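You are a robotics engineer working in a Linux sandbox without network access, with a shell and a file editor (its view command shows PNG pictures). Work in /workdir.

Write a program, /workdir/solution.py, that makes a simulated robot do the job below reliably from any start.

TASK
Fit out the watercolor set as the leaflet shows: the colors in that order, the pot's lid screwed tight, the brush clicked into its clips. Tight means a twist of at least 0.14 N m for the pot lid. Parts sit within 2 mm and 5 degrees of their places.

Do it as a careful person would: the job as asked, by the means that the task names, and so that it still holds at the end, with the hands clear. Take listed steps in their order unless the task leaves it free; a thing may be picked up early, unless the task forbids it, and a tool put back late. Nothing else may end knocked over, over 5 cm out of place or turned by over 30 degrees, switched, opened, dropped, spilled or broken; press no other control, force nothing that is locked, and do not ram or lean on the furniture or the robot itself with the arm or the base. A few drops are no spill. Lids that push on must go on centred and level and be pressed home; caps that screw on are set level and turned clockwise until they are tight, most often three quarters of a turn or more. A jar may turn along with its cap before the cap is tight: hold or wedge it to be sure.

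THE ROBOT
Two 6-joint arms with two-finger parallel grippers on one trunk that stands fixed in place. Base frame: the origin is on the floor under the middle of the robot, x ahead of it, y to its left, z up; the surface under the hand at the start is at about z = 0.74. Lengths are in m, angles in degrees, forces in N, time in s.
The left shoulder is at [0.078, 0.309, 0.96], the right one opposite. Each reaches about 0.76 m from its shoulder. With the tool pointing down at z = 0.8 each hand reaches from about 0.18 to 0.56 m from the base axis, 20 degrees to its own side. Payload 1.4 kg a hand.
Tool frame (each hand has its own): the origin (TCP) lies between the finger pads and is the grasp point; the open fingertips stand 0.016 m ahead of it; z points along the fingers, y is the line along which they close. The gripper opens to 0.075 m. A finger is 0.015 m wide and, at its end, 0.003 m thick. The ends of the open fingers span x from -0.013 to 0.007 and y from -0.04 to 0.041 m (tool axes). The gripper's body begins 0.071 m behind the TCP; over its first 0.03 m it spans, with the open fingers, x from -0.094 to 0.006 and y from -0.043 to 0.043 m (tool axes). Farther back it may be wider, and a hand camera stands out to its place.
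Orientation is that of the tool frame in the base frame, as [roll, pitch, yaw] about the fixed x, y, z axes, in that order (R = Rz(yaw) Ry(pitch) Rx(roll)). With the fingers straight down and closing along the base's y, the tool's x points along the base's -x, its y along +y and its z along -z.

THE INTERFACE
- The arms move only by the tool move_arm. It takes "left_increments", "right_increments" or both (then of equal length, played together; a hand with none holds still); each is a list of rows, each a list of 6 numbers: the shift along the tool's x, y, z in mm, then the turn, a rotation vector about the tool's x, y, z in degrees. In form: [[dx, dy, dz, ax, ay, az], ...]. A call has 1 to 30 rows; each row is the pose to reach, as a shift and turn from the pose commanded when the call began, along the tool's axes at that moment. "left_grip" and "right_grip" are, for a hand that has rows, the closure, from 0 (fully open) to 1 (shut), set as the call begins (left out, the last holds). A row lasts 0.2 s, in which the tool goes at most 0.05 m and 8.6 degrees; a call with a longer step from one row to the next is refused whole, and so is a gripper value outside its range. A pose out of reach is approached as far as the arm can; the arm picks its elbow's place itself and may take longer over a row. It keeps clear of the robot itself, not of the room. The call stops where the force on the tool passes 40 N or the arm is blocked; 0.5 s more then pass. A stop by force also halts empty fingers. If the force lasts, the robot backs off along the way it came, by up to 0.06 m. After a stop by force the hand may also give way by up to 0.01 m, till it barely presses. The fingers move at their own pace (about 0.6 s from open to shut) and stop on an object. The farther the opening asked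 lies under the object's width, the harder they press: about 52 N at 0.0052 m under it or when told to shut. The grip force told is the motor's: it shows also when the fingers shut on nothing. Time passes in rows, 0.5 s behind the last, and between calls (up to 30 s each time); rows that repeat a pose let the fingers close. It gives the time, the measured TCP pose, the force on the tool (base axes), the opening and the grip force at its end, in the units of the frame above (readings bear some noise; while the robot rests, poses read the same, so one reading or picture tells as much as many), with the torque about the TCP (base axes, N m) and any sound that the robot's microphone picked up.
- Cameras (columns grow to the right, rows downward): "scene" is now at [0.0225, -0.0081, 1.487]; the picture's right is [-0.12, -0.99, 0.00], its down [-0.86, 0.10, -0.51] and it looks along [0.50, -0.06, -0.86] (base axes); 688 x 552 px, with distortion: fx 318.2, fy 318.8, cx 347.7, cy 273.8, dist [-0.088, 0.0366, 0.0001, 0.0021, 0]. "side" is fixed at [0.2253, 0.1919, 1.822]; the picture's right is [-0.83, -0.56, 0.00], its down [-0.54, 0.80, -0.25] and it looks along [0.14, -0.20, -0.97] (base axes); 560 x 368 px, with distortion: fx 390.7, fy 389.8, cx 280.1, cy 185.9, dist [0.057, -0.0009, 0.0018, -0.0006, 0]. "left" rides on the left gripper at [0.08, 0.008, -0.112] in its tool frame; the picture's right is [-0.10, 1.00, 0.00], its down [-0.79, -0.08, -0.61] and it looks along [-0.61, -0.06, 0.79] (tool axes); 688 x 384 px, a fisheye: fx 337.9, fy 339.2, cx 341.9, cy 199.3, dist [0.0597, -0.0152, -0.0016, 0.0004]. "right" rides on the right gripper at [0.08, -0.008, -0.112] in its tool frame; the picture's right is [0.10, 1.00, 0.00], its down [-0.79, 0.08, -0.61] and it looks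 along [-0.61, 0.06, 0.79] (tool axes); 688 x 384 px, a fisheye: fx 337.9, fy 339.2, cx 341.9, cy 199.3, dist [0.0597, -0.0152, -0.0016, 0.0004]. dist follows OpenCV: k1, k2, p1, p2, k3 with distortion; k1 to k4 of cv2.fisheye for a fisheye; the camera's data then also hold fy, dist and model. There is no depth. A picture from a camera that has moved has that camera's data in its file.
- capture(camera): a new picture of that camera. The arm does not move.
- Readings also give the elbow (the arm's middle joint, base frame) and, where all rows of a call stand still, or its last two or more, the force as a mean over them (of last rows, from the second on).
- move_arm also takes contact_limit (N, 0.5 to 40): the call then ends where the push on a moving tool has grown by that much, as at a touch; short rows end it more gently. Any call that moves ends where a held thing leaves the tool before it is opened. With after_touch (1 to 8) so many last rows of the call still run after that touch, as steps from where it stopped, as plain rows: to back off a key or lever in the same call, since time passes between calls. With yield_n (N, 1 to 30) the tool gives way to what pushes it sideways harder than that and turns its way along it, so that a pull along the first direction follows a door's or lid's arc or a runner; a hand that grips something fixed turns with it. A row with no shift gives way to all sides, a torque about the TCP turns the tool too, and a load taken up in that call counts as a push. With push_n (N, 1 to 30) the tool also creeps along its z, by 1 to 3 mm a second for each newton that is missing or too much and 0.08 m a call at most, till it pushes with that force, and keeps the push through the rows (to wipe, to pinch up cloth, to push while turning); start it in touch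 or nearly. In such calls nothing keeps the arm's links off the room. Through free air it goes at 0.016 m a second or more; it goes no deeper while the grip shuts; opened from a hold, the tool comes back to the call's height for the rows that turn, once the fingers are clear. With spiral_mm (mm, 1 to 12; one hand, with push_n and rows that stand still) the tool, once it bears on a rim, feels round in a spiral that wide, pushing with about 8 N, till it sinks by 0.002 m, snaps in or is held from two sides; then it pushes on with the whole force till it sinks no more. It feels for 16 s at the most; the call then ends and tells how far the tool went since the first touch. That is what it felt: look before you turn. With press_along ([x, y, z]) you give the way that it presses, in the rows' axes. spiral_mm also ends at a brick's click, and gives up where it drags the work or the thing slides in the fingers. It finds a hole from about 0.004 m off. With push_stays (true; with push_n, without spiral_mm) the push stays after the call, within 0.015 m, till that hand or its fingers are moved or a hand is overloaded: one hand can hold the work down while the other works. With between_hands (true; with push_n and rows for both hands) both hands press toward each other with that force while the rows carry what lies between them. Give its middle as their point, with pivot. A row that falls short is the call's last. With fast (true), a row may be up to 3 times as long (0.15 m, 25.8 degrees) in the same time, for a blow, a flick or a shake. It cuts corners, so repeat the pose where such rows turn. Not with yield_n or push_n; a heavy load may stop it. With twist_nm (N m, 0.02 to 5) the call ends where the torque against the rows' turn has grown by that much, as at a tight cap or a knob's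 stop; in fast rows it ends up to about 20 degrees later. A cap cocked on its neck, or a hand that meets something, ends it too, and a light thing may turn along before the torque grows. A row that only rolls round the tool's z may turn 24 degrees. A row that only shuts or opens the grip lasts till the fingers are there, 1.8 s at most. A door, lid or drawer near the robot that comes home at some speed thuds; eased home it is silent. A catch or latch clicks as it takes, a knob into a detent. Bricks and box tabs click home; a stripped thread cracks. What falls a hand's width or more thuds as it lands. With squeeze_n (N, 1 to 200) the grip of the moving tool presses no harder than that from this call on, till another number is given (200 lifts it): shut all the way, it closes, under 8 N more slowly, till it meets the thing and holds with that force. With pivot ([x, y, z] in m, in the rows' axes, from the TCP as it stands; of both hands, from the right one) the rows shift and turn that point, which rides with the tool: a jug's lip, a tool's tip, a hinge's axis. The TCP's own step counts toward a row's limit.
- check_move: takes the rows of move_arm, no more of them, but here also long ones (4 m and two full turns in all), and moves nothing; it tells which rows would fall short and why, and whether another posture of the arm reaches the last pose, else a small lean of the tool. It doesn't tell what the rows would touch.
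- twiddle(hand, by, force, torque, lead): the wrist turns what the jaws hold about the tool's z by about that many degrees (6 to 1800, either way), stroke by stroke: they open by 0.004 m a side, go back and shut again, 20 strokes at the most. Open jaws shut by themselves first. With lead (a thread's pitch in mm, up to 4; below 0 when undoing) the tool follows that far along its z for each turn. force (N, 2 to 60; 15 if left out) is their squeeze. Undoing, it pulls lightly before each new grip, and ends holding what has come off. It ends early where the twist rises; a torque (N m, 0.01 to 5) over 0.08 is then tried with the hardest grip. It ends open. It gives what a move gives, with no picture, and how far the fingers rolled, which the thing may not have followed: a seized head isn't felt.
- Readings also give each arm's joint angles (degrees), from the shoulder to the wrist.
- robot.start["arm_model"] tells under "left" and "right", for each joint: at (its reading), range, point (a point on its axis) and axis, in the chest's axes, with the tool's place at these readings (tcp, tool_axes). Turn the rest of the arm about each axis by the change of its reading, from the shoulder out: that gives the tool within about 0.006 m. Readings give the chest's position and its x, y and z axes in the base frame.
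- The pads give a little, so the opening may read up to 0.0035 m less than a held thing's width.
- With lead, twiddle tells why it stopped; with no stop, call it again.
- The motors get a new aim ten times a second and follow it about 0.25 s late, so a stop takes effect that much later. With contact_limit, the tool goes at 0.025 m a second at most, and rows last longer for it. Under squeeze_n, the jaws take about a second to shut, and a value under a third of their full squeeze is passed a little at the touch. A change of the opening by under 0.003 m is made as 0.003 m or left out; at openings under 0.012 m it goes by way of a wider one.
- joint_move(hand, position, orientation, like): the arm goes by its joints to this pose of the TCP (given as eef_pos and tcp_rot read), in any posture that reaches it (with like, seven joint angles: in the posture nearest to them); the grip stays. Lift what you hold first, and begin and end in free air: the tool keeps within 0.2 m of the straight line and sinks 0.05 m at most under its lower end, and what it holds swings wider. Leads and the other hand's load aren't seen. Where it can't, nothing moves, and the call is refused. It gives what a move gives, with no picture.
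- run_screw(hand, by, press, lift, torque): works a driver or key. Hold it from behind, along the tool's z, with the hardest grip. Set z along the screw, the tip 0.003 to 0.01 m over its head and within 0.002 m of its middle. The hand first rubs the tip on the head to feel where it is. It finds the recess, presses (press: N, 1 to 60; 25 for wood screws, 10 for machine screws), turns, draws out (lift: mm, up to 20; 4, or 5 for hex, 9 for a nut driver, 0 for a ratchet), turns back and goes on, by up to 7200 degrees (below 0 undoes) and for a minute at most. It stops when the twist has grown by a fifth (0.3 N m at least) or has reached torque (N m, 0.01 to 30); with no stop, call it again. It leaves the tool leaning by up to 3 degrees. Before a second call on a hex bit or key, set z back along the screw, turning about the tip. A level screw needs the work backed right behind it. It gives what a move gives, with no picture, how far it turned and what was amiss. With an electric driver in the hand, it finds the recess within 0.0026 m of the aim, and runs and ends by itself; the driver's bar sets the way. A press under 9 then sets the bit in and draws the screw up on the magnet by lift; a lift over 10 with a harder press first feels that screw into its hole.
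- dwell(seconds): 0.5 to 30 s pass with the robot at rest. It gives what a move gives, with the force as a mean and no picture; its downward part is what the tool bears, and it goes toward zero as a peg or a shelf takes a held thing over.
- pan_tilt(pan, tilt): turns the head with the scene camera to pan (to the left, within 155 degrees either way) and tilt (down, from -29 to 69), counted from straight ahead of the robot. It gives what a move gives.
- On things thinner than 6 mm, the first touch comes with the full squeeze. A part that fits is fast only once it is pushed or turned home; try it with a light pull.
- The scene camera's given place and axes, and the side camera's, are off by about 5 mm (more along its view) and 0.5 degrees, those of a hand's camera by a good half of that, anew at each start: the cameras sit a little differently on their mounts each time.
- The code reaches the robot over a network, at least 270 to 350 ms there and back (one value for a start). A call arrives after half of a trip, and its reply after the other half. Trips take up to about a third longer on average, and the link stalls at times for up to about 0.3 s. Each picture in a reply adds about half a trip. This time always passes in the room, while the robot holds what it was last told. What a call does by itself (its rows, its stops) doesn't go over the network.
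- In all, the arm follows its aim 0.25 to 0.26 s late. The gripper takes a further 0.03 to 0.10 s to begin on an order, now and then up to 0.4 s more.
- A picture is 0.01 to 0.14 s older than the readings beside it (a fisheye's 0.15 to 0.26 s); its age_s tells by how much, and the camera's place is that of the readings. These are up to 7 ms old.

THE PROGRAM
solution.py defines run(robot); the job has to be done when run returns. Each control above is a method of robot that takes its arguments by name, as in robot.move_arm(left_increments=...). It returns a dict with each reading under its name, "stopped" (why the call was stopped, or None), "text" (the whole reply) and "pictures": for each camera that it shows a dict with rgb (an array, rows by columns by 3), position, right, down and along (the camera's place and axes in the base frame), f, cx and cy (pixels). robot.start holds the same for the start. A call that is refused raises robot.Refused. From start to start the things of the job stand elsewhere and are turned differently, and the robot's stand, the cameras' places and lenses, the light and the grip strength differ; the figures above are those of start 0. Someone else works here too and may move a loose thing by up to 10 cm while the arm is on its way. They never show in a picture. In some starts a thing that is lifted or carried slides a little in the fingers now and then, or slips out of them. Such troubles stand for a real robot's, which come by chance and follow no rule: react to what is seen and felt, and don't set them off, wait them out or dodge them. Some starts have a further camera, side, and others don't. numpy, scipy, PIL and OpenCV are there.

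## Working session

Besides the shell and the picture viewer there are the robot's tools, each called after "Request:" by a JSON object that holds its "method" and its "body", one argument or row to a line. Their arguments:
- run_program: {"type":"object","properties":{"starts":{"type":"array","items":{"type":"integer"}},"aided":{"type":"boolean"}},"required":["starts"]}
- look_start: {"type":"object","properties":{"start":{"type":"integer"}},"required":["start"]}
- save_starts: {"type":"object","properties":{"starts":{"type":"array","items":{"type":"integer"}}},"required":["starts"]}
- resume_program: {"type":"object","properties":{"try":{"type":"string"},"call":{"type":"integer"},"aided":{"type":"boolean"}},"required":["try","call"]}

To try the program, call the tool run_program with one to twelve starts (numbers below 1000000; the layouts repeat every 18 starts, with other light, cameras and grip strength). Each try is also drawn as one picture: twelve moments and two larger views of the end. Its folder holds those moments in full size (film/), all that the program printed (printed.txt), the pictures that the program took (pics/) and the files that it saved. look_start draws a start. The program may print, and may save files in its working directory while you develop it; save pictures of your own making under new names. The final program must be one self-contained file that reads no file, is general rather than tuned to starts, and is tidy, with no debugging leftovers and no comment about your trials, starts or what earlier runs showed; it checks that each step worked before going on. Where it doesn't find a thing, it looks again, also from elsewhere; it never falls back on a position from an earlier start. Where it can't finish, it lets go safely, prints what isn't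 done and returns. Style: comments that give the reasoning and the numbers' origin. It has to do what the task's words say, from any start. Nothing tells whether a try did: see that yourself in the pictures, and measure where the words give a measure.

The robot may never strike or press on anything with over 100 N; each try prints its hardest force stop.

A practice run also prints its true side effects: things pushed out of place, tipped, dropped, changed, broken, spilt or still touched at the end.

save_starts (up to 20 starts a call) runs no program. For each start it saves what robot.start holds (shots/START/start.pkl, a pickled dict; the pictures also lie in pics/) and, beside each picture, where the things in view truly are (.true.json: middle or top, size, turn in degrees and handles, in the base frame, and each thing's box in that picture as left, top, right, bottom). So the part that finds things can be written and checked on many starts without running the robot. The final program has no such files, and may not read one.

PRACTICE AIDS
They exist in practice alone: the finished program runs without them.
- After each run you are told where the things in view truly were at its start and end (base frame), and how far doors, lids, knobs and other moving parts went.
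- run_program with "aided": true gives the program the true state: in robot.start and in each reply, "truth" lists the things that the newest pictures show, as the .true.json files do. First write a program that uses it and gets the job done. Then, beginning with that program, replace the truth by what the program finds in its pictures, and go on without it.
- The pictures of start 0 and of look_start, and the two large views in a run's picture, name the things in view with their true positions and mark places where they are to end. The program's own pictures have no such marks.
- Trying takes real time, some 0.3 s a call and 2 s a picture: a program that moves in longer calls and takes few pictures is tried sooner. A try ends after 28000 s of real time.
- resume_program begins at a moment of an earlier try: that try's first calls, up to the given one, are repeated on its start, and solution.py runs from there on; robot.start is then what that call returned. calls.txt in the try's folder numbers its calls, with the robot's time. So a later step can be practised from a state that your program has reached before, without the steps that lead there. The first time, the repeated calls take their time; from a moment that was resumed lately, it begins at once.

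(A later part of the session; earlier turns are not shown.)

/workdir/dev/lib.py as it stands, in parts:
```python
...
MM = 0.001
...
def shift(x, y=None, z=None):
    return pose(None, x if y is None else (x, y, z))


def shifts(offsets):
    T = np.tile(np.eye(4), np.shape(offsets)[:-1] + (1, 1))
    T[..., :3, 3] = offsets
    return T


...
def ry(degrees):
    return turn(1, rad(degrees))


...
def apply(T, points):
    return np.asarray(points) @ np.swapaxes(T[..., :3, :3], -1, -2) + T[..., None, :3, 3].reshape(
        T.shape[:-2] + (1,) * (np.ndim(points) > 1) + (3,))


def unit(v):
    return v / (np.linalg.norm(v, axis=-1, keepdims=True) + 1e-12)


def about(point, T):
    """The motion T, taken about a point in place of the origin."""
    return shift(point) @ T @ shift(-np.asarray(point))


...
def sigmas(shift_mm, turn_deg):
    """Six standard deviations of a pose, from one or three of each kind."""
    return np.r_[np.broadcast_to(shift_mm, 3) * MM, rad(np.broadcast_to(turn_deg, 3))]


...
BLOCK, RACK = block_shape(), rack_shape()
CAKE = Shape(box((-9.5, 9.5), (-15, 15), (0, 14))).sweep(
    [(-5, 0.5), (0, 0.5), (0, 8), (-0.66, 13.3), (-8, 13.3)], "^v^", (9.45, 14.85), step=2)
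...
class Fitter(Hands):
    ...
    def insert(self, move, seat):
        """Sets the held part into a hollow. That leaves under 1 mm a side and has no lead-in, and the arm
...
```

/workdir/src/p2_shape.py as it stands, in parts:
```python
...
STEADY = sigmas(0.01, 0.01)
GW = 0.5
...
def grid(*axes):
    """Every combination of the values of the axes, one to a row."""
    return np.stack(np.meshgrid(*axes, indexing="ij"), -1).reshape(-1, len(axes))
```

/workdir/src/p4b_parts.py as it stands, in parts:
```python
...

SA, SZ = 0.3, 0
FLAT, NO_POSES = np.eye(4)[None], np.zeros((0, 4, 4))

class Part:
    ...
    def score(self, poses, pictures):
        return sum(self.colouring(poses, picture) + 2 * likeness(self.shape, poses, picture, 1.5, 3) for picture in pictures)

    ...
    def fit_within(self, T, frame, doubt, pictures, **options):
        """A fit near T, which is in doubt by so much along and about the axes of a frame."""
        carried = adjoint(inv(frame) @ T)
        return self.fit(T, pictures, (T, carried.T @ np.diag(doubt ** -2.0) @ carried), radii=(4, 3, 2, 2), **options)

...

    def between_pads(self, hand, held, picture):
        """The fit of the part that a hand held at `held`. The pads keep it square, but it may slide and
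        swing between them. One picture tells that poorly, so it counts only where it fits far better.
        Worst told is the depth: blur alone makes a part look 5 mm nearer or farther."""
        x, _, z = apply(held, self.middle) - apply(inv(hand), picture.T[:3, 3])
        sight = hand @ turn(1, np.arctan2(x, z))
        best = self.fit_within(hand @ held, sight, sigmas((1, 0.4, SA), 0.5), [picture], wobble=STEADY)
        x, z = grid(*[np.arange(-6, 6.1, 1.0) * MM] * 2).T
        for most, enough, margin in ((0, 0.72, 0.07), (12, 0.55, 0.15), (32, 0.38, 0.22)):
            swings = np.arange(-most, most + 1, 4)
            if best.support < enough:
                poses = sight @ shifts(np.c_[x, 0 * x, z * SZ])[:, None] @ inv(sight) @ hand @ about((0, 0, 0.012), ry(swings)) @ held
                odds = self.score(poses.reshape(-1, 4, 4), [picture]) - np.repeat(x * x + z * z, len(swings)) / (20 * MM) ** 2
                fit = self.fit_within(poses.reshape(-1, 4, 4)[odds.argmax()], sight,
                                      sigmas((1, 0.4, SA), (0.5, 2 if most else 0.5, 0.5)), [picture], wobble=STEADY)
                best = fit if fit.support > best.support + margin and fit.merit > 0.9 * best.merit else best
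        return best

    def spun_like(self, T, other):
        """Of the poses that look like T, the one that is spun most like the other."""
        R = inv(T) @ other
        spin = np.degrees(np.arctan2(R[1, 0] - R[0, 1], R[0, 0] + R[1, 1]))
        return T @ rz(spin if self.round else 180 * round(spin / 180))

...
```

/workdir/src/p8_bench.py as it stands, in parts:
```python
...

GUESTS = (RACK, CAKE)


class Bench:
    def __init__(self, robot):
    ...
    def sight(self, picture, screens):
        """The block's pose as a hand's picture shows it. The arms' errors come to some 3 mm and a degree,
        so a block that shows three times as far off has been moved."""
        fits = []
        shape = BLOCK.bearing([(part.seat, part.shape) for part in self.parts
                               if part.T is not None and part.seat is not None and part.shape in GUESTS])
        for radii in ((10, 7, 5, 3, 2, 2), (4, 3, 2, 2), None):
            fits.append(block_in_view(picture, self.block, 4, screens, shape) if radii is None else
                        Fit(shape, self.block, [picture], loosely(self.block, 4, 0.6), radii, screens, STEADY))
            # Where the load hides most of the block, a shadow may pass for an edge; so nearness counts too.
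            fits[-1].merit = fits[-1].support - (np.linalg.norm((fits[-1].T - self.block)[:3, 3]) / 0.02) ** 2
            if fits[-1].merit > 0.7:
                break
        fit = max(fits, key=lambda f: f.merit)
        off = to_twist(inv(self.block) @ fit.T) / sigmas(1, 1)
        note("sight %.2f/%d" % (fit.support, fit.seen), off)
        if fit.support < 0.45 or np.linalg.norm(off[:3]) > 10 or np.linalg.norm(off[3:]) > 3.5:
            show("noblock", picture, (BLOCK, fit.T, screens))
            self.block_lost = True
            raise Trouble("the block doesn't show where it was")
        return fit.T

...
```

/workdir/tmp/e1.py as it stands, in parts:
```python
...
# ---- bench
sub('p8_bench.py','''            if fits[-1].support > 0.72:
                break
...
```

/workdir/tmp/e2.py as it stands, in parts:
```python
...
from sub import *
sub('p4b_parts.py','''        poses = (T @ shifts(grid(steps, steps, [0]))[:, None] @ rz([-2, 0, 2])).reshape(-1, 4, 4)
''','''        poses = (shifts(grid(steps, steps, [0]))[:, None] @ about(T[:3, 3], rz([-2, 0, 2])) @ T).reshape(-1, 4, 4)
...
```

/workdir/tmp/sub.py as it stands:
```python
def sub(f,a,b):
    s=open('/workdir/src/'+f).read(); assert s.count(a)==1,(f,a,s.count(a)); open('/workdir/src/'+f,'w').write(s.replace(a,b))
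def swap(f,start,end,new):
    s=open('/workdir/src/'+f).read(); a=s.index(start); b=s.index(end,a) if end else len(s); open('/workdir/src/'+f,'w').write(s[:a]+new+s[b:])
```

```bash
cd /workdir && cat src/p1_base.py src/p3b_grasps.py && cat src/p3_models.py
```

```text
from copy import copy
from functools import cached_property

import cv2
import numpy as np
from scipy.optimize import least_squares, linear_sum_assignment
from scipy.spatial import ConvexHull
from scipy.spatial.transform import Rotation

inv = np.linalg.inv
rad = np.radians
MM = 0.001
TABLE = 0.74                # the table's height; the calibration makes it exact
UP = np.array([0.0, 0.0, 1.0])
SIDE = {"left": 1, "right": -1}


def note(*words):
    pass


def show(*things):
    pass


def truth(*things):
    pass


def keep(*things):
    pass


def mark(*things):
    pass


class Trouble(Exception):
    """A step didn't work out. The hand is safe; the caller may look again and retry."""


# ----------------------------------------------------------------------------
# Rigid motions, as 4 x 4 matrices
# ----------------------------------------------------------------------------

def pose(rotation=None, position=(0, 0, 0)):
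    T = np.eye(4)
    if rotation is not None:
        T[:3, :3] = rotation
    T[:3, 3] = position
    return T


def shift(x, y=None, z=None):
    return pose(None, x if y is None else (x, y, z))


def shifts(offsets):
    T = np.tile(np.eye(4), np.shape(offsets)[:-1] + (1, 1))
    T[..., :3, 3] = offsets
    return T


def turn(axis, angle):
    """Turn about a coordinate axis (0, 1, 2) by an angle or an array of angles (radians)."""
    angle = np.asarray(angle, float)
    T = np.zeros(angle.shape + (4, 4))
    i, j = (axis + 1) % 3, (axis + 2) % 3
    T[..., axis, axis] = T[..., 3, 3] = 1
    T[..., i, i] = T[..., j, j] = np.cos(angle)
    T[..., j, i] = np.sin(angle)
    T[..., i, j] = -np.sin(angle)
    return T


def rx(degrees):
    return turn(0, rad(degrees))


def ry(degrees):
    return turn(1, rad(degrees))


def rz(degrees):
    return turn(2, rad(degrees))


def from_twist(v):
    """A pose from a shift and a rotation vector (or many from many)."""
    T = shifts(v[..., :3])
    T[..., :3, :3] = Rotation.from_rotvec(v[..., 3:]).as_matrix()
    return T


def to_twist(T):
    return np.concatenate([T[..., :3, 3], Rotation.from_matrix(T[..., :3, :3]).as_rotvec()], -1)


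def adjoint(T):
    """Carries twists from a frame at T into the frame that T is given in."""
    R = T[:3, :3]
    return np.block([[R, np.cross(np.eye(3), T[:3, 3]) @ R], [np.zeros((3, 3)), R]])


def apply(T, points):
    return np.asarray(points) @ np.swapaxes(T[..., :3, :3], -1, -2) + T[..., None, :3, 3].reshape(
        T.shape[:-2] + (1,) * (np.ndim(points) > 1) + (3,))


def unit(v):
    return v / (np.linalg.norm(v, axis=-1, keepdims=True) + 1e-12)


def about(point, T):
    """The motion T, taken about a point in place of the origin."""
    return shift(point) @ T @ shift(-np.asarray(point))


def heading(v):
    return np.degrees(np.arctan2(v[..., 1], v[..., 0]))


def angle_between(a, b):
    return np.degrees(np.arccos(np.clip(np.sum(unit(a) * unit(b), -1), -1, 1)))


def raised(T, height):
    return shift(0, 0, height) @ T


def sigmas(shift_mm, turn_deg):
    """Six standard deviations of a pose, from one or three of each kind."""
    return np.r_[np.broadcast_to(shift_mm, 3) * MM, rad(np.broadcast_to(turn_deg, 3))]


DOWN = pose(np.diag([-1.0, 1.0, -1.0]))     # fingers down, camera on the -x side


def hand_pose(position, yaw, pitch=0.0, roll=0.0):
    """Fingers down, then leaning by pitch toward the heading yaw, then rolled about their axis."""
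    return shift(position) @ rz(yaw) @ ry(-pitch) @ DOWN @ rz(roll)


# ----------------------------------------------------------------------------
# Pictures
# ----------------------------------------------------------------------------

class Picture:
    """A picture with its lens. `T` is the best estimate of the camera's pose."""

    def __init__(self, data):
        self.rgb = np.asarray(data["rgb"])[:, :, :3]
        self.height, self.width = self.rgb.shape[:2]
        u, _, v = np.linalg.svd(np.array([data["right"], data["down"], data["along"]], float).T)
        self.T = pose(u @ v, data["position"])
        self.K = np.array([[data["f"], 0, data["cx"]], [0, data.get("fy", data["f"]), data["cy"]], [0, 0, 1]], float)
        self.fisheye = data.get("model") == "fisheye"
        self.dist = np.array(data.get("dist", [0.0] * 5), float)
        self.smooth = cv2.GaussianBlur(self.rgb.astype(np.float32), (0, 0), 0.6)
        self.green = np.zeros(3)    # the table's tones in this camera
        self.robot = []             # (pose in the camera's frame, Solid) of the fingers
        self.border = np.zeros((self.height, self.width), np.uint8)     # 1 where the gripper's body shows

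    def pixels(self, points):
        """Pixels of points given in the camera's frame."""
        x, y, z = points[..., 0], points[..., 1], points[..., 2]
        k = self.dist
        if self.fisheye:
            r = np.hypot(x, y) + 1e-12
            theta = np.arctan2(r, z)
            t = np.minimum(theta * theta, 3.0)
            gain = theta * (1 + t * (k[0] + t * (k[1] + t * (k[2] + t * k[3])))) / r
            a, b = gain * x, gain * y
        else:
            z = np.maximum(z, 0.01)
            x, y = x / z, y / z
            t = np.minimum(x * x + y * y, 3.0)
            gain = 1 + t * (k[0] + t * (k[1] + t * k[4]))
            a = gain * x + 2 * k[2] * x * y + k[3] * (t + 2 * x * x)
            b = gain * y + 2 * k[3] * x * y + k[2] * (t + 2 * y * y)
        return np.stack([self.K[0, 0] * a + self.K[0, 2], self.K[1, 1] * b + self.K[1, 2]], -1)

    def project(self, points):
        """Pixels of points given in the base frame."""
        return self.pixels(apply(inv(self.T), points))

    def rays(self, pixels):
        """Directions in the base frame."""
        undistort = cv2.fisheye.undistortPoints if self.fisheye else cv2.undistortPoints
        flat = undistort(np.asarray(pixels, float).reshape(-1, 1, 2), self.K, self.dist).reshape(-1, 2)
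        return unit(np.c_[flat, np.ones(len(flat))]) @ self.T[:3, :3].T

    def on_level(self, pixels, z):
        """Where the pixels' rays meet the level z."""
        d = self.rays(pixels)
        return self.T[:3, 3] + d * ((z - self.T[2, 3]) / np.minimum(d[:, 2], -0.02))[:, None]

    def shows(self, pixels, margin=3):
        u, v = np.round(pixels[..., 0]).astype(int), np.round(pixels[..., 1]).astype(int)
        inside = (u >= margin) & (u < self.width - margin) & (v >= margin) & (v < self.height - margin)
        return inside & (self.border[np.clip(v, 0, self.height - 1), np.clip(u, 0, self.width - 1)] == 0)

    def worth(self, spots, T=None):
        """How well a hand's camera (where it was, or at T) shows each spot: 1 from 0.25 m straight above."""
        T = self.T if T is None else T
        pixels = self.pixels(apply(inv(T), spots))
        sight = T[:3, 3] - spots
        distance = np.linalg.norm(sight, axis=-1)
        in_view = self.shows(pixels, 20) & (sample(self.open_view, pixels) > 0.5)
        return in_view * sight[:, 2] / distance * 0.25 / np.maximum(distance, 0.2)

    @cached_property
    def open_view(self):
        """1 at the pixels that don't show the gripper."""
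        mask = self.border.copy()
        for T, solid in self.robot:
            self.cover(apply(T, solid.outline), mask, grow=3)
        return (mask == 0).astype(np.float32)

    def tones_at(self, pixels):
        return tones(sample(self.smooth, pixels)) - self.green

    @cached_property
    def grain(self):
        """Edge strength (0 to 1) times the cosine and sine of twice its direction, for each pixel."""
        light = np.log(cv2.GaussianBlur(self.smooth, (0, 0), 0.8) + 15)
        gx, gy = (cv2.Sobel(light, cv2.CV_32F, dx, 1 - dx) / 8 for dx in (1, 0))
        xx, yy, xy = (gx * gx).sum(2), (gy * gy).sum(2), (gx * gy).sum(2)
        return np.dstack([xx - yy, 2 * xy]) / (xx + yy + 0.05 ** 2)[..., None]

    def cover(self, points, mask, grow=0):
        """Marks the convex hull of points (camera's frame) in a mask."""
        hull = cv2.convexHull(np.round(np.clip(self.pixels(points), -2000, 2000) * 8).astype(np.int32))
        cv2.fillConvexPoly(mask, hull, 1, shift=3)
        if grow:
            cv2.polylines(mask, [hull], True, 1, 2 * grow, shift=3)
        return mask


def tones(rgb):
    """Log red over green, log green over blue and log lightness. Shadows hardly change the first two."""
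    light = np.log(np.maximum(rgb, 0) + 3.0)
    return np.stack([light[..., 0] - light[..., 1], light[..., 1] - light[..., 2], light.mean(-1)], -1)


def sample(image, pixels, method=cv2.INTER_LINEAR):
    """The image's values at pixels (any shape, last axis u, v)."""
    flat = pixels.reshape(-1, 2).astype(np.float32)
    count = len(flat)
    grid = np.resize(flat, (count // 512 + 1, 512, 2))      # remap wants a 2-D map of modest size
    values = cv2.remap(image, grid, None, method, borderMode=cv2.BORDER_REPLICATE)
    return values.reshape(-1, *image.shape[2:])[:count].reshape(pixels.shape[:-1] + image.shape[2:])
class Grasp:
    """A way to hold a part: the hand's pose in the part's frame, the width between the pads, how far
    down the part they reach, how far the fingers open to each side to take it and to let go (all mm),
    and how much less it is liked than the best."""

    def __init__(self, hand, width, bite, slack, cost):
        self.hand, self.width, self.bite, self.cost = hand, width * MM, bite * MM, cost
        self.wide, self.loose = (width + 2 * np.array(slack)) * MM


def pinches(top, face, width, bite, slack=(7, 4), cost=0.0):
    """Grasps that close along the y of the frame `face` and reach bite under the point top of the part
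    (mm), with the hand leaning about that y by any angle at which it clears a flat table."""
    x, z = grid(np.arange(-30, 7.1, 0.5), np.arange(-16, 15.9, 0.45)).T
    pad = np.c_[x, 0 * x, z][x >= np.interp(-z, -FINGER[:, 0], FINGER[:, 1])]
    grasps = []
    for lean in (-30, -20, -10, 0, 8, 16, 24, 30, 36, 41, 45, 49, 52):
        R = ry(-lean) @ DOWN
        points = apply(R, pad)
        lowest = points[:, 2].min()
        middle = points[points[:, 2] < lowest + min(bite, 10), 0].mean()
        hand = shift(np.array(top) * MM) @ face @ shift(-middle * MM, 0, (-bite - lowest) * MM) @ R
        grasps.append(Grasp(hand, width, bite, slack, cost))
    return grasps


def by_flank_or_foot(height):
    """Grasps for a pot that has fallen over."""
    flanks = [pinches((19 * side, 0, height), ry(90 * side), 38, 26, cost=1) for side in (-1, 1)]
    return flanks[0] + flanks[1] + pinches((0, 0, 0), ry(180), 38, 26, cost=2)


# The bites leave the fingertips about 2 mm over the rim of the hollow that the part goes into.
# Cakes in a rack are 6 mm apart, so fingers that go between them bite less and hardly open.
CAKE_GRASPS = (pinches((0, 0, 14), rz(0), 30, 7.5) + pinches((0, 0, 14), rz(90), 19, 6.5, (7, 1), 2.5)
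               + pinches((0, 0, 14), rz(90), 19, 6.5, (2, 1), 4)
               + [grasp for top, face, width in (((9.5, 0, 7), ry(90), 30), ((-9.5, 0, 7), ry(-90), 30),
                                                 ((0, 15, 7), rz(90) @ ry(90), 19), ((0, -15, 7), rz(90) @ ry(-90), 19),
                                                 ((0, 0, 0), ry(180), 30))
                  for grasp in pinches(top, face, width, 11, cost=4)])
# A rack is taken across its width, or from inside its end cells.
RACK_GRASPS = ([grasp for x in (0, -20, 20, -40, 40) for grasp in pinches((x, 0, 13), rz(0), 38, 6.5, cost=abs(x) / 15)]
               + pinches((0, 0, 13), rz(90), 53.4, 4.8, (6, 3), 3))
POT_GRASPS = pinches((0, 0, 46), rz(0), 38, 26, (9, 4)) + by_flank_or_foot(25)
LID_GRASPS = pinches((0, 0, 13), rz(0), 43, 10)
TURNING_GRASPS = pinches((0, 0, 13), rz(0), 43, 12, (9, 9))
JAR_TOP_GRASPS = pinches((0, 0, LID_DOWN + 13), rz(0), 43, 13)
JAR_GRASPS = JAR_TOP_GRASPS + by_flank_or_foot(18)
# The wrists can't bend far enough for the hands to face each other, so for tightening the lid's hand leans.
JAR_LEANING_GRASPS = [grasp for grasp in JAR_TOP_GRASPS if angle_between(grasp.hand[:3, 2], -UP) > 29]
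DISH_GRASPS = pinches((0, 0, 19), rz(0), 48, 11)
# The brush is taken between its rests, which is also between the clips.
BRUSH_GRASPS = [grasp for side in (-1, 1) for grasp in pinches((5 * side, 0, 5), ry(90 * side), 10, 8.5)]
# ----------------------------------------------------------------------------
# The things of the job and the gripper, as measured in the hand cameras' pictures (mm)
# ----------------------------------------------------------------------------

POCKETS = ((-37.8, 43.9), (-37.8, -16.1))
POT_RECESS, DISH_RECESS = (66.0, 43.9), (66.0, -20.0)
CELLS = (-37.4, -12.5, 12.5, 37.4)
CLIPS = ((-28.0, -64.0), (36.0, -64.0))
BRUSH_PLACE = (10.0, -64.0, 29.0)   # the middle of its handle; the leaflet shows the bristles toward -x
BLOCK_TOP, BLOCK_FLOOR, RACK_FLOOR = 16.5, 12.3, 8.3
LID_SET, LID_DOWN, PITCH = 40.5, 35.5, 3.0      # the lid's edge over the pot's foot, and the thread's pitch


def block_shape():
    clips = [box((x - 4, x + 4), (y - 8.3, y + 8.3), (BLOCK_TOP, 29.5)) for x, y in CLIPS]
    shape = Shape(box((-105, 105), (-80, 80), (0, BLOCK_TOP)), *clips)
    shape.screens = clips
    shape.sweep([(-9, 1.5), (0, 1.5), (0, BLOCK_TOP), (-9, BLOCK_TOP)], "^^", (105, 80), step=4)
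    hollow = np.array([(9, BLOCK_TOP), (0, BLOCK_TOP), (0, BLOCK_FLOOR), (-9, BLOCK_FLOOR)])
    for centre in POCKETS:
        shape.sweep(hollow, "^v", (53.7, 19.75), centre, step=4)
    shape.sweep(hollow + (19.8, 0), "^v", None, POT_RECESS, step=4)
    return shape.sweep(hollow + (21.9, 0), "^v", None, DISH_RECESS, step=4)


def rack_shape():
    shape = Shape(box((-53, 53), (-19, 19), (0, 13)))
    shape.sweep([(-5, 0.4), (0, 0.4), (0, 12.9), (-3, 12.9)], "^^", (52.6, 18.8), step=3)
    for x in CELLS:
        shape.sweep([(4, 12.9), (0, 12.9), (0, RACK_FLOOR), (-8, RACK_FLOOR)], "^v", (10.65, 15.9), (x, 0), step=3)
    return shape


# The edges are bevelled, so they show about 0.5 mm inside the solids.
BLOCK, RACK = block_shape(), rack_shape()
CAKE = Shape(box((-9.5, 9.5), (-15, 15), (0, 14))).sweep(
    [(-5, 0.5), (0, 0.5), (0, 8), (-0.66, 13.3), (-8, 13.3)], "^v^", (9.45, 14.85), step=2)
CAKE_CORE = box((-6, 6), (-15, 15), (0, 14))        # what is in the way of fingers that go between cakes
POT = Shape(drum((19, 0), (19, 46))).sweep(
    [(0, 0), (17.6, 0), (19.05, 2), (19.05, 35), (17.5, 36), (17.5, 45.8), (14.25, 45.8), (14.25, 4)], "^~..^^")
LID = Shape(drum((21.5, 0), (21.5, 13))).sweep([(10, 0.5), (21.5, 0.5), (21.2, 12.4), (0, 12.4)], "^^")
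# The jar is the pot with its lid screwed down.
JAR = Shape(drum((19, 0), (19, LID_DOWN)), drum((21.5, LID_DOWN), (21.5, LID_DOWN + 13)))
JAR.sweep([(0, 0), (17.6, 0), (19.05, 2), (19.05, LID_DOWN - 3)], "~~")
JAR.sweep(np.array([(10, 0.5), (21.5, 0.5), (21.2, 12.4), (0, 12.4)]) + (0, LID_DOWN), "^^")
JAR.screens = [drum((17, 2), (17, LID_DOWN)), drum((19.5, LID_DOWN + 2), (19.5, LID_DOWN + 11))]
DISH = Shape(drum((21, 0), (24, 19))).sweep(
    [(10, 0.7), (20.5, 0.7), (22.6, 13.7), (24, 18.1), (22.25, 18.1), (18.1, 3.1), (0, 3.1)], "^.^^v")
# The brush's z runs along it, from the middle of the handle toward the bristles.
BRUSH = Shape(drum((5, -50), (5, 50), (3.5, 80), (1, 89))).sweep(
    [(0, -50.3), (3, -50.3), (5, -47), (5, 50), (3.4, 69), (3.6, 74), (0.5, 89), (0, 89)], "~~vv..", step=1.8)
BRUSH.sweep([(0, -50), (3.8, -50), (4.5, -47)], "^", step=0.7)      # its end tells where it is lengthwise
# It comes on two rests, which hold it this high over the table.
RESTS, RESTS_TOP = [box((-1, 1), (-9, 9), (z - 5, z + 5)) for z in (-28, 36)], 16

# A finger's sections in the hand's frame: z, x of its back, thickness. Its front is at x = 7.
FINGER = np.array([(15.85, -4.2, 2.75), (0, -18.1, 5.6), (-10.84, -24.6, 7.5), (-25, -34, 13.4), (-62, -80, 26)])


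def finger_solids(side):
    def section(z, back, thickness):
        return [(x, side * y, z) for x in (7, back) for y in (0, thickness)]

    return [Solid(np.array(section(*a) + section(*b)) * MM) for a, b in zip(FINGER[[0, 2]], FINGER[[2, 4]])]


FINGER_SOLIDS = {side: finger_solids(side) for side in (-1, 1)}


def finger_shape(opening):
    """The outlines of both fingers near their tips, as the hand's camera sees them."""
    shape = Shape()
    for side in (-1, 1):
        z, back, thickness = FINGER[:4].T
        lines = [np.c_[0 * z + 7, side * (opening / MM / 2 + thickness), z]]
        if opening > 0.05:
            lines.append(np.c_[back, 0 * z + side * opening / MM / 2, z])
        for line in lines:
            for a, b in zip(line, line[1:]):
                points = a + np.linspace(0.12, 0.88, 8)[:, None] * (b - a)
                shape.edge(points * MM, unit(b - a), [UP, UP], [-UP, -UP], 1)
        tip = np.tile((7, side * (opening / MM / 2 + 0.7), z[0]), (3, 1))
        shape.edge(tip * MM, (0, 1, 0), [UP, UP], [-UP, -UP], 1)
    return shape
```

```bash
cd /workdir && cat dev/driver_full.py dev/dbg.py build.py tmp/sub.py; ls dev
```

```text
import sys; sys.path.insert(0,'/workdir/dev')
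from dbg import *
def run(robot):
    def go():
        job=Job(wrap(robot)); job.explore(); job.fit_out(); job.review(); job.finish(); note('UNDONE',job.undone())
    guarded(go,3600,14)
"""development harness: logging, overlays, checkpoints"""
import lib, pickle, cv2, numpy as np, time, os, gzip, traceback
from lib import *
from kin0 import Log
np.set_printoptions(precision=1,suppress=True,linewidth=220)
F=[None]; R=[None]; T0=time.time()
def note(*w):
    if F[0] is None: F[0]=open('notes.txt','a')
    print('[%d]'%(R[0].n if R[0] else 0),*w,file=F[0],flush=True)
NAMES={id(getattr(lib,n)):n for n in('BLOCK','RACK','CAKE','POT','LID','DISH','BRUSH','JAR')}
for n in ('BLOCK','RACK','CAKE','POT','LID','DISH','BRUSH','JAR'):
    lib.__dict__.update({'_S%s%d'%(n,k):s for k,s in enumerate(getattr(lib,n).solids)}); NAMES.update({id(s):'_S%s%d'%(n,k) for k,s in enumerate(getattr(lib,n).solids)})
for k,v in FINGER_SOLIDS.items():
    for i,s in enumerate(v): lib.__dict__['_F%d%d'%(k,i)]=s; NAMES[id(s)]='_F%d%d'%(k,i)
def _get(p): 
    d={k:v for k,v in p.__dict__.items() if k not in('smooth','grain','open_view')}; return d
def _set(p,d): p.__dict__.update(d); p.smooth=cv2.GaussianBlur(p.rgb.astype(np.float32),(0,0),.6)
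Picture.__getstate__=_get; Picture.__setstate__=_set
Picture.__copy__=lambda p:(lambda q:(q.__dict__.update(p.__dict__),q)[1])(Picture.__new__(Picture))
Terrain.__getstate__=lambda t:dict(heights=t.heights,grown={})
class P(pickle.Pickler):
    def persistent_id(s,o):
        if isinstance(o,(Log,Replay)): return 'robot'
        return NAMES.get(id(o))
class Un(pickle.Unpickler):
    def persistent_load(s,k): return R[0] if k=='robot' else getattr(lib,k)
def dump(o,f):
    with gzip.open(f,'wb',1) as h: P(h).dump(o)
def load(f): return Un(gzip.open(f,'rb')).load()
def draw(p,items,k=2):
    im=cv2.resize(p.rgb,None,fx=k,fy=k,interpolation=cv2.INTER_CUBIC); im=np.clip(255*(im/255.)**.75,0,255).astype(np.uint8)
    for it,col in zip(items,((255,0,255),(0,255,255),(255,255,0),(255,0,0))):
        pts=find_edges(it[0],it[1],p,2,it[2] if len(it)>2 else ())[0]
        for u in p.project(apply(it[1],pts)) if len(pts) else []:
            cv2.circle(im,tuple(np.round(((u+.5)*k-.5)*16).astype(int).tolist()),12,col,-1,cv2.LINE_AA,4)
    return im
def show(tag,p,*items):
    os.makedirs('raw',exist_ok=True); dump((p,items,R[0].last.get('truth')),'raw/%04d_%s.pkl'%(R[0].n,tag))
def wrap(robot):
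    R[0]=Log(robot); return R[0]
def mark(job,name):
    dump((R[0].n,job),'ck_%04d.pkl'%R[0].n); note('MARK',name,'real %.0f'%(time.time()-T0),'clock',R[0].__dict__.get('clock'))
def restore(path):
    n,job=load(path)
    if R[0]: R[0].n=n
    new=Job.__new__(Job); fresh={p.name:p for p in [make_rack(),make_pot(),make_lid(),make_jar(),make_dish(),make_brush()]+[make_cake(*c) for c in {**WARM,**COOL}.items()]}
    for old in set(job.parts+[job.pot,job.lid,job.jar]):
        for k,v in fresh[old.name].__dict__.items():
            if k not in('T','seat','last_seen') and not k.startswith('state_') or k not in old.__dict__: setattr(old,k,v)
    return job
KEY={'rack':'pan rack','cake':'watercolor cake','pot':'water pot','lid':'pot lid','dish':'mixing dish','brush':'travel brush'}
def truth(job,part,seat):
    """nearest true thing of that kind, in the true block frame"""
    tr=R[0].last.get('truth')
    if not tr: return
    b=[t for t in tr if 'block' in t['name']]
    if not b: return
    b=b[0]; B=shift(*b['centre'][:2],.74)@rz(b['yaw']); want=apply(seat,part.middle if part.shape is not JAR else (0,0,.023))
    if part.shape is BRUSH: want=np.array([-.010,-.064,.028])
    c=[(apply(inv(B),np.array(t['centre']))-want,t) for t in tr if KEY[part.name.split()[-1]]==t['name']]
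    if c:
        d,t=min(c,key=lambda e:np.linalg.norm(e[0])); note('TRUE',part.name,d*1e3,'tilt',t['tilt'],'yaw',round((t['yaw']-b['yaw']+90)%180-90,1),t['foot_top_z'])
lib.note=note; lib.show=show; lib.truth=truth; lib.mark=mark
def tr(*names):
    for t in R[0].last.get('truth') or []:
        if any(n in t['name'] for n in names) and 'board' not in t['name']: note('   T',t['name'],t['centre'],'yaw',t['yaw'],'tilt',t['tilt'],t['foot_top_z'],{k:v for k,v in t.items() if k not in('name','centre','yaw','tilt','foot_top_z','box','size')} or '')
def extra(reply):
    return [l for l in reply['text'].split('\n') if not l.startswith(('left_','right_','clock','chest','head','right joints','left joints'))]
def guarded(f):
    try: f()
    except Exception: note('CRASH',traceback.format_exc())
    note('END real %.0f'%(time.time()-T0))
class Done(BaseException): pass
class Replay:
    """plays a run's log back, for offline debugging"""
    class Refused(Exception): pass
    def __init__(s,run):
        import kin0
        from PIL import Image
        s.d='/workdir/runs/'+run; s.L=kin0.readlog(s.d); s.start=s.L[0][2]; s.files={n:c['file'] for n,_,c,_,_ in kin0.shots(s.d)}; s.i=0; s.n=0; s.last={}
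        s.first=s.L[1][2]['n']-1
    def __getattr__(s,name):
        def f(**kw):
            from PIL import Image
            s.i+=1
            if s.i>=len(s.L): raise Done()
            nm,_,r=s.L[s.i]; s.n=r['n']
            if nm!=name: print('replay parts at',s.n,nm,name); raise Done()
            if name=='capture': r['pictures'][kw['camera']]['rgb']=np.array(Image.open(s.files[r['n']]))
            s.last=r
            return r
        return f
def replay(run):
    import sys
    F[0]=sys.stdout; R[0]=Replay(run); lib.show=lambda *a:None; lib.mark=lambda *a:None
    return R[0]
def resume(run,n):
    """the job at the last checkpoint before call n, with the log set to play on from there"""
    import glob
    rp=replay(run); f=[f for f in sorted(glob.glob(rp.d+'/ck_*')) if int(f[-8:-4])<=n][-1]
    job=restore(f); rp.i=rp.n-rp.first; return job
def keep(tag,*things): dump((things,R[0].last.get('truth'),R[0].start.get('truth')),'keep_%04d_%s.pkl'%(R[0].n,tag))
lib.keep=keep
class Capped(BaseException): pass
CAP=[1e9,1e9]; TROUBLES=[0]
_note=note
def note(*w):
    _note(*w)
    if w and w[0]=='TROUBLE': TROUBLES[0]+=1
    if time.time()-T0>CAP[0] or TROUBLES[0]>CAP[1]: CAP[:]=1e9,1e9; raise Capped()
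lib.note=note
def guarded(f,seconds=1e9,troubles=1e9):
    CAP[:]=seconds,troubles
    try: f()
    except Capped: note('CAPPED')
    except Exception: note('CRASH',traceback.format_exc())
    note('END real %.0f'%(time.time()-T0))
import glob,sys
parts=sorted(glob.glob('/workdir/src/p*.py'))
s='\n\n\n'.join(open(p).read().strip('\n') for p in parts)+'\n'
open('/workdir/dev/lib.py','w').write(s)
if len(sys.argv)>1: open('/workdir/solution.py','w').write(s)
print(len(s.splitlines()),'lines')
def sub(f,a,b):
    s=open('/workdir/src/'+f).read(); assert s.count(a)==1,(f,a,s.count(a)); open('/workdir/src/'+f,'w').write(s.replace(a,b))
def swap(f,start,end,new):
    s=open('/workdir/src/'+f).read(); a=s.index(start); b=s.index(end,a) if end else len(s); open('/workdir/src/'+f,'w').write(s[:a]+new+s[b:])
__pycache__
blk0.py
cl.py
dbg.py
driver_full.py
full.py
kin0.py
lib.py
lib021.py
mont.py
no.py
ov.py
smoke.py
t1.py
t10.py
t11.py
t12.py
t13.py
t14.py
t15.py
t16.py
t2.py
t3.py
t4.py
t5.py
t6.py
t7.py
t8.py
t9.py
tt.py
tz.py
u1.py
u10.py
u2.py
u3.py
u4.py
u5.py
u6.py
u7.py
u8.py
u9.py
v1.py
v2.py
v3.py
v4.py
v5.py
v6.py
v7.py
v8.py
v9.py
vis0.py
w1.py
w2.py
w3.py
w4.py
w5.py
x1.py
x2.py
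x3.py
x4.py
x5.py
x6.py
x7.py
x8.py
x9.py
xa.py
xb.py
xc.py
xd.py
xe.py
xf.py
xg.py
xh.py
xi.py
xj.py
xk.py
xl.py
xm.py
xn.py
xo.py
xp.py
xq.py
xr.py
xs.py
xs2.py
xs3.py
xs4.py
xs5.py
xt.py
xu.py
xv.py
xw.py
```

```bash
cd /workdir && cat dev/xs5.py; grep -n "GW" -B8 -A8 src/p2_shape.py | sed -n 1,70p
```

```text
import pickle,numpy as np,sys
np.set_printoptions(precision=2,suppress=True,linewidth=200)
rows=pickle.load(open('tmp/xs2_a.pkl','rb'))+pickle.load(open('tmp/xs2_b.pkl','rb'))
for kind in ('rack','cake','pot','dish','brush'):
    Rr=[r for r in rows if r[2].endswith(kind)]; A=np.array([r[3] for r in Rr]); V=np.array([r[4] for r in Rr]); print(kind,len(A))
    for k in range(A.shape[1]):
        a=A[:,k]; al=(a*V).sum(1); print('  ',k,'rms',np.sqrt((a**2).mean(0)),'along %.1f sd %.1f max %.1f'%(al.mean(),al.std(),abs(al).max()),'sup',np.percentile([r[7][k-1] for r in Rr],[0,5,50]) if k else '')
186-    for wing, face in ((6, 12), (9, 15)):
187-        across = picture.pixels(apply(seen, table[:, :3] + table[:, wing:wing + 3])) - pixels[:count]
188-        width = np.abs((across * normal[:count]).sum(-1))
189-        facing = ((eye - table[:, :3]) * table[:, face:face + 3]).sum(-1) > 0
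190-        weight[:count][facing & (width > 0.8) & (width < 2.8) & (table[:, 18] != 0)] = 0.25
191-
192-    # The places of things that lie on the shape are known less well, and they aren't to hide their own edges.
193-    guest = np.arange(len(points)) >= len(points) - shape.guests
194:    weight[guest] *= GW
195-    probes = points + guest[:, None] * 2 * MM * UP
196-
197-    others = [(inv(seen) @ where, solid) for where, solid in picture.robot]
198-    others += [(inv(T) @ where, solid) for where, solid in screens] + [(np.eye(4), s) for s in shape.screens]
199-    for where, solid in others:
200-        back = inv(where)
201-        shown[shown] = ~solid.hides(apply(back, eye), apply(back, probes[shown]), 0.8 * MM)
202-    points, pixels, normal, weight = points[shown], pixels[shown], normal[shown], weight[shown]
--
213-    best = np.clip((peak * np.sqrt(contrast) * np.exp(-0.5 * (steps / (0.7 * radius)) ** 2)).argmax(1), 1, len(steps) - 2)
214-    rows = np.arange(len(best))
215-    before, top, after = (contrast[rows, best + k] for k in (-1, 0, 1))
216-    offset = steps[best] + np.clip(0.25 * (before - after) / np.minimum(before - 2 * top + after, -1e-9), -0.5, 0.5)
217-    return points, pixels + offset[:, None] * normal, normal, top * peak[rows, best], weight
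218-
219-
220-STEADY = sigmas(0.01, 0.01)
221:GW = 0.5
222-
223-
224-class Fit:
225-    """Fits a shape's pose to its edges in several pictures.
226-
227-    prior is a pose and its information matrix (for twists in the thing's frame). Each picture's
228-    camera may be off by wobble; the pose that results is the one that suits the last picture.
229-    support is the share of visible edge points that have an edge within a pixel, seen their number."""
```

```bash
cd /workdir && cat dev/xs4.py && python - <<'E'
import sys; sys.path.insert(0,'tmp')
from sub import *
sub('p2_shape.py',"weight[guest] *= GW","weight[guest] *= 0.5")
sub('p2_shape.py',"GW = 0.5\n","")
sub('p8_bench.py',"GUESTS = (RACK, CAKE)\n\n\n","")
sub('p8_bench.py',"part.shape in GUESTS","part.shape in (RACK, CAKE)")
sub('p4b_parts.py',"SA, SZ = 0.3, 0\n","SA = 0.85\n")
swap('p4b_parts.py',"    def between_pads(","    def spun_like(",'''    def between_pads(self, hand, held, picture):
        """The fit of the part that a hand held at `held`. The pads keep it square, but it may slide and
        swing between them. One picture tells that poorly, so it counts only where it fits far better."""
        best = self.fit_within(hand @ held, hand, sigmas((1, 0.4, 1), 0.5), [picture], wobble=STEADY)
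        x, z = grid(*[np.arange(-6, 6.1, 1.0) * MM] * 2).T
        for most, enough, margin in ((0, 0.72, 0.07), (12, 0.55, 0.15), (32, 0.38, 0.22)):
            swings = np.arange(-most, most + 1, 4)
            if best.support < enough:
                poses = (hand @ shifts(np.c_[x, 0 * x, z])[:, None] @ about((0, 0, 0.012), ry(swings)) @ held).reshape(-1, 4, 4)
                odds = self.score(poses, [picture]) - np.repeat(x * x + z * z, len(swings)) / (20 * MM) ** 2
                fit = self.fit_within(poses[odds.argmax()], hand, sigmas((1, 0.4, 1), (0.5, 2 if most else 0.5, 0.5)),
                                      [picture], wobble=STEADY)
                best = fit if fit.support > best.support + margin and fit.merit > 0.9 * best.merit else best
        # Worst told is the depth: blur alone makes a part look 5 mm nearer or farther.
        before, after = apply(hand @ held, self.middle), apply(best.T, self.middle)
        sight = unit(after - picture.T[:3, 3])
        best.T = shift(SA * sight * ((before - after) @ sight)) @ best.T
        return best

''')
E
python build.py
```

```text
"""in-hand chain benchmark"""
import sys; sys.path.insert(0,'/workdir/dev')
from dbg import *
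import glob,re
lib.note=lambda *a:None; lib.show=lambda *a:None
class Z: n=0; last={}
R[0]=Z()
CASES=eval(sys.argv[3]); rows=[]
for d in sorted(glob.glob('runs/'+sys.argv[1])):
    N=open(d+'/notes.txt').read().split('\n'); cks=sorted(glob.glob(d+'/ck_*')); cur=None; fresh=False; helds=None
    for l,l2 in zip(N,N[1:]):
        m=re.match(r'\[(\d+)\] (set(?= )|in clips|closed|in hand|PLAN|MARK tighten) ?(.*)',l)
        if not m: continue
        n=int(m[1])
        if m[2]=='PLAN': name,side=re.match(r'(.*?) (left|right)',m[3]).groups(); continue
        if m[2]=='MARK tighten': name='closed pot'; continue
        if m[2]=='closed': fresh=True; continue
        ck=[c for c in cks if int(c[-8:-4])<=n][-1]
        if ck!=cur: job=restore(ck); cur=ck
        part=[q for q in job.parts+[job.jar] if q.name==name][0]
        if m[2]=='in hand':
            p,items,tr=load(d+'/raw/%04d_held.pkl'%n); T=items[0][1]
            arm=min(job.arms,key=lambda a:abs(a.green-p.green).sum()); hand=p.T@inv(arm.lens)
            if fresh:
                tw=np.array(re.search(r'\[(.*)\]',m[3])[1].split(),float)*sigmas(1,1)
                helds=[inv(from_twist(tw))@inv(hand)@T]*len(CASES); fresh=False; k=0
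            k+=1; sups=[]
            for i,(lib.SA,lib.SZ) in enumerate(CASES):
                f=part.between_pads(hand,helds[i],p); sups.append(f.support)
                if f.support>.36: helds[i]=part.spun_like(inv(hand)@f.T,helds[i])
            continue
        if 'TRUE' not in l2: continue
        for q in job.parts:
            if q.name==name and (name!='rack' or q.seat is None): q.T=None
        b=[t for t in tr if 'block' in t['name']]
        if not b: continue
        b=b[0]; B=shift(*b['centre'][:2],.74)@rz(b['yaw']); shape=part.shape
        mid=(0,0,.023) if shape is JAR else (0,0,.0195) if shape is BRUSH else part.middle
        try: S=job.sight(p,job.screens()+[(T,s) for s in shape.solids])
        except Trouble: continue
        est=np.array([apply(inv(S)@U,mid) for U in [T]+[hand@h for h in helds]])
        c=[apply(inv(B),np.array(t['centre'])) for t in tr if KEY[name.split()[-1]]==t['name']]
        c=min(c,key=lambda c:np.linalg.norm(c-est[0]))
        rows.append((d[5:],n,name,(est-c)*1e3,unit(apply(inv(S),p.T[:3,3])-c),c*1e3,k,np.array(sups)))
pickle.dump(rows,open('tmp/xs2_%s.pkl'%sys.argv[2],'wb'))
2517 lines
```

```bash
cd /workdir && export OMP_NUM_THREADS=1 && (time (timeout 550 python dev/xs4.py '027_start[34][0-3,7,9]' a '[(0,0),(0.6,0),(0.85,0),(1,0)]' & timeout 550 python dev/xs4.py '027_start[45][02468]' b '[(0,0),(0.6,0),(0.85,0),(1,0)]'; wait)) 2>&1 | tail -5; python dev/xs5.py
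```

```text
real	1m34.081s
user	2m29.634s
sys	0m1.787s
rack 34
   0 rms [0.96 0.67 1.01] along 0.6 sd 1.1 max 2.6 sup 
   1 rms [0.96 0.68 1.02] along 0.6 sd 1.1 max 2.6 sup [0.42 0.55 0.65]
   2 rms [0.82 0.68 0.98] along 0.4 sd 1.0 max 2.1 sup [0.46 0.55 0.65]
   3 rms [0.68 0.69 0.97] along 0.1 sd 1.0 max 2.2 sup [0.46 0.56 0.65]
   4 rms [0.66 0.69 1.05] along -0.2 sd 1.0 max 2.3 sup [0.45 0.56 0.64]
cake 117
   0 rms [1.33 0.88 1.56] along 1.2 sd 1.6 max 6.4 sup 
   1 rms [1.39 0.88 1.43] along 1.2 sd 1.5 max 6.2 sup [0.39 0.47 0.59]
   2 rms [1.28 0.76 1.28] along 1.2 sd 1.2 max 5.2 sup [0.39 0.46 0.59]
   3 rms [1.24 0.71 1.21] along 1.1 sd 1.1 max 4.1 sup [0.39 0.46 0.59]
   4 rms [1.26 0.7  1.2 ] along 1.1 sd 1.1 max 4.3 sup [0.39 0.46 0.59]
pot 23
   0 rms [0.61 0.82 1.19] along 0.2 sd 1.2 max 2.8 sup 
   1 rms [0.61 0.82 1.2 ] along 0.2 sd 1.2 max 2.8 sup [0.64 0.64 0.78]
   2 rms [0.62 0.86 1.03] along 0.2 sd 1.1 max 2.5 sup [0.64 0.64 0.78]
   3 rms [0.67 0.89 1.24] along 0.0 sd 1.3 max 2.9 sup [0.64 0.64 0.78]
   4 rms [0.71 0.9  1.35] along -0.1 sd 1.5 max 3.2 sup [0.64 0.64 0.78]
dish 15
   0 rms [0.46 2.26 2.44] along 2.7 sd 1.7 max 6.4 sup 
   1 rms [0.46 2.25 2.43] along 2.7 sd 1.7 max 6.4 sup [0.4  0.41 0.57]
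   2 rms [0.37 1.88 1.76] along 1.8 sd 1.6 max 5.1 sup [0.39 0.4  0.57]
   3 rms [0.33 1.48 1.11] along 1.0 sd 1.2 max 3.4 sup [0.39 0.4  0.57]
   4 rms [0.34 1.17 0.72] along 0.4 sd 0.9 max 1.8 sup [0.36 0.37 0.57]
brush 45
   0 rms [2.35 0.88 2.89] along -3.3 sd 1.7 max 6.3 sup 
   1 rms [2.34 0.88 2.88] along -3.3 sd 1.7 max 6.3 sup [0.63 0.63 0.69]
   2 rms [2.15 0.86 2.26] along -2.7 sd 1.4 max 4.9 sup [0.64 0.64 0.67]
   3 rms [2.08 0.85 2.17] along -2.5 sd 1.4 max 4.9 sup [0.63 0.63 0.67]
   4 rms [2.01 0.84 2.12] along -2.4 sd 1.5 max 4.8 sup [0.63 0.64 0.67]
```

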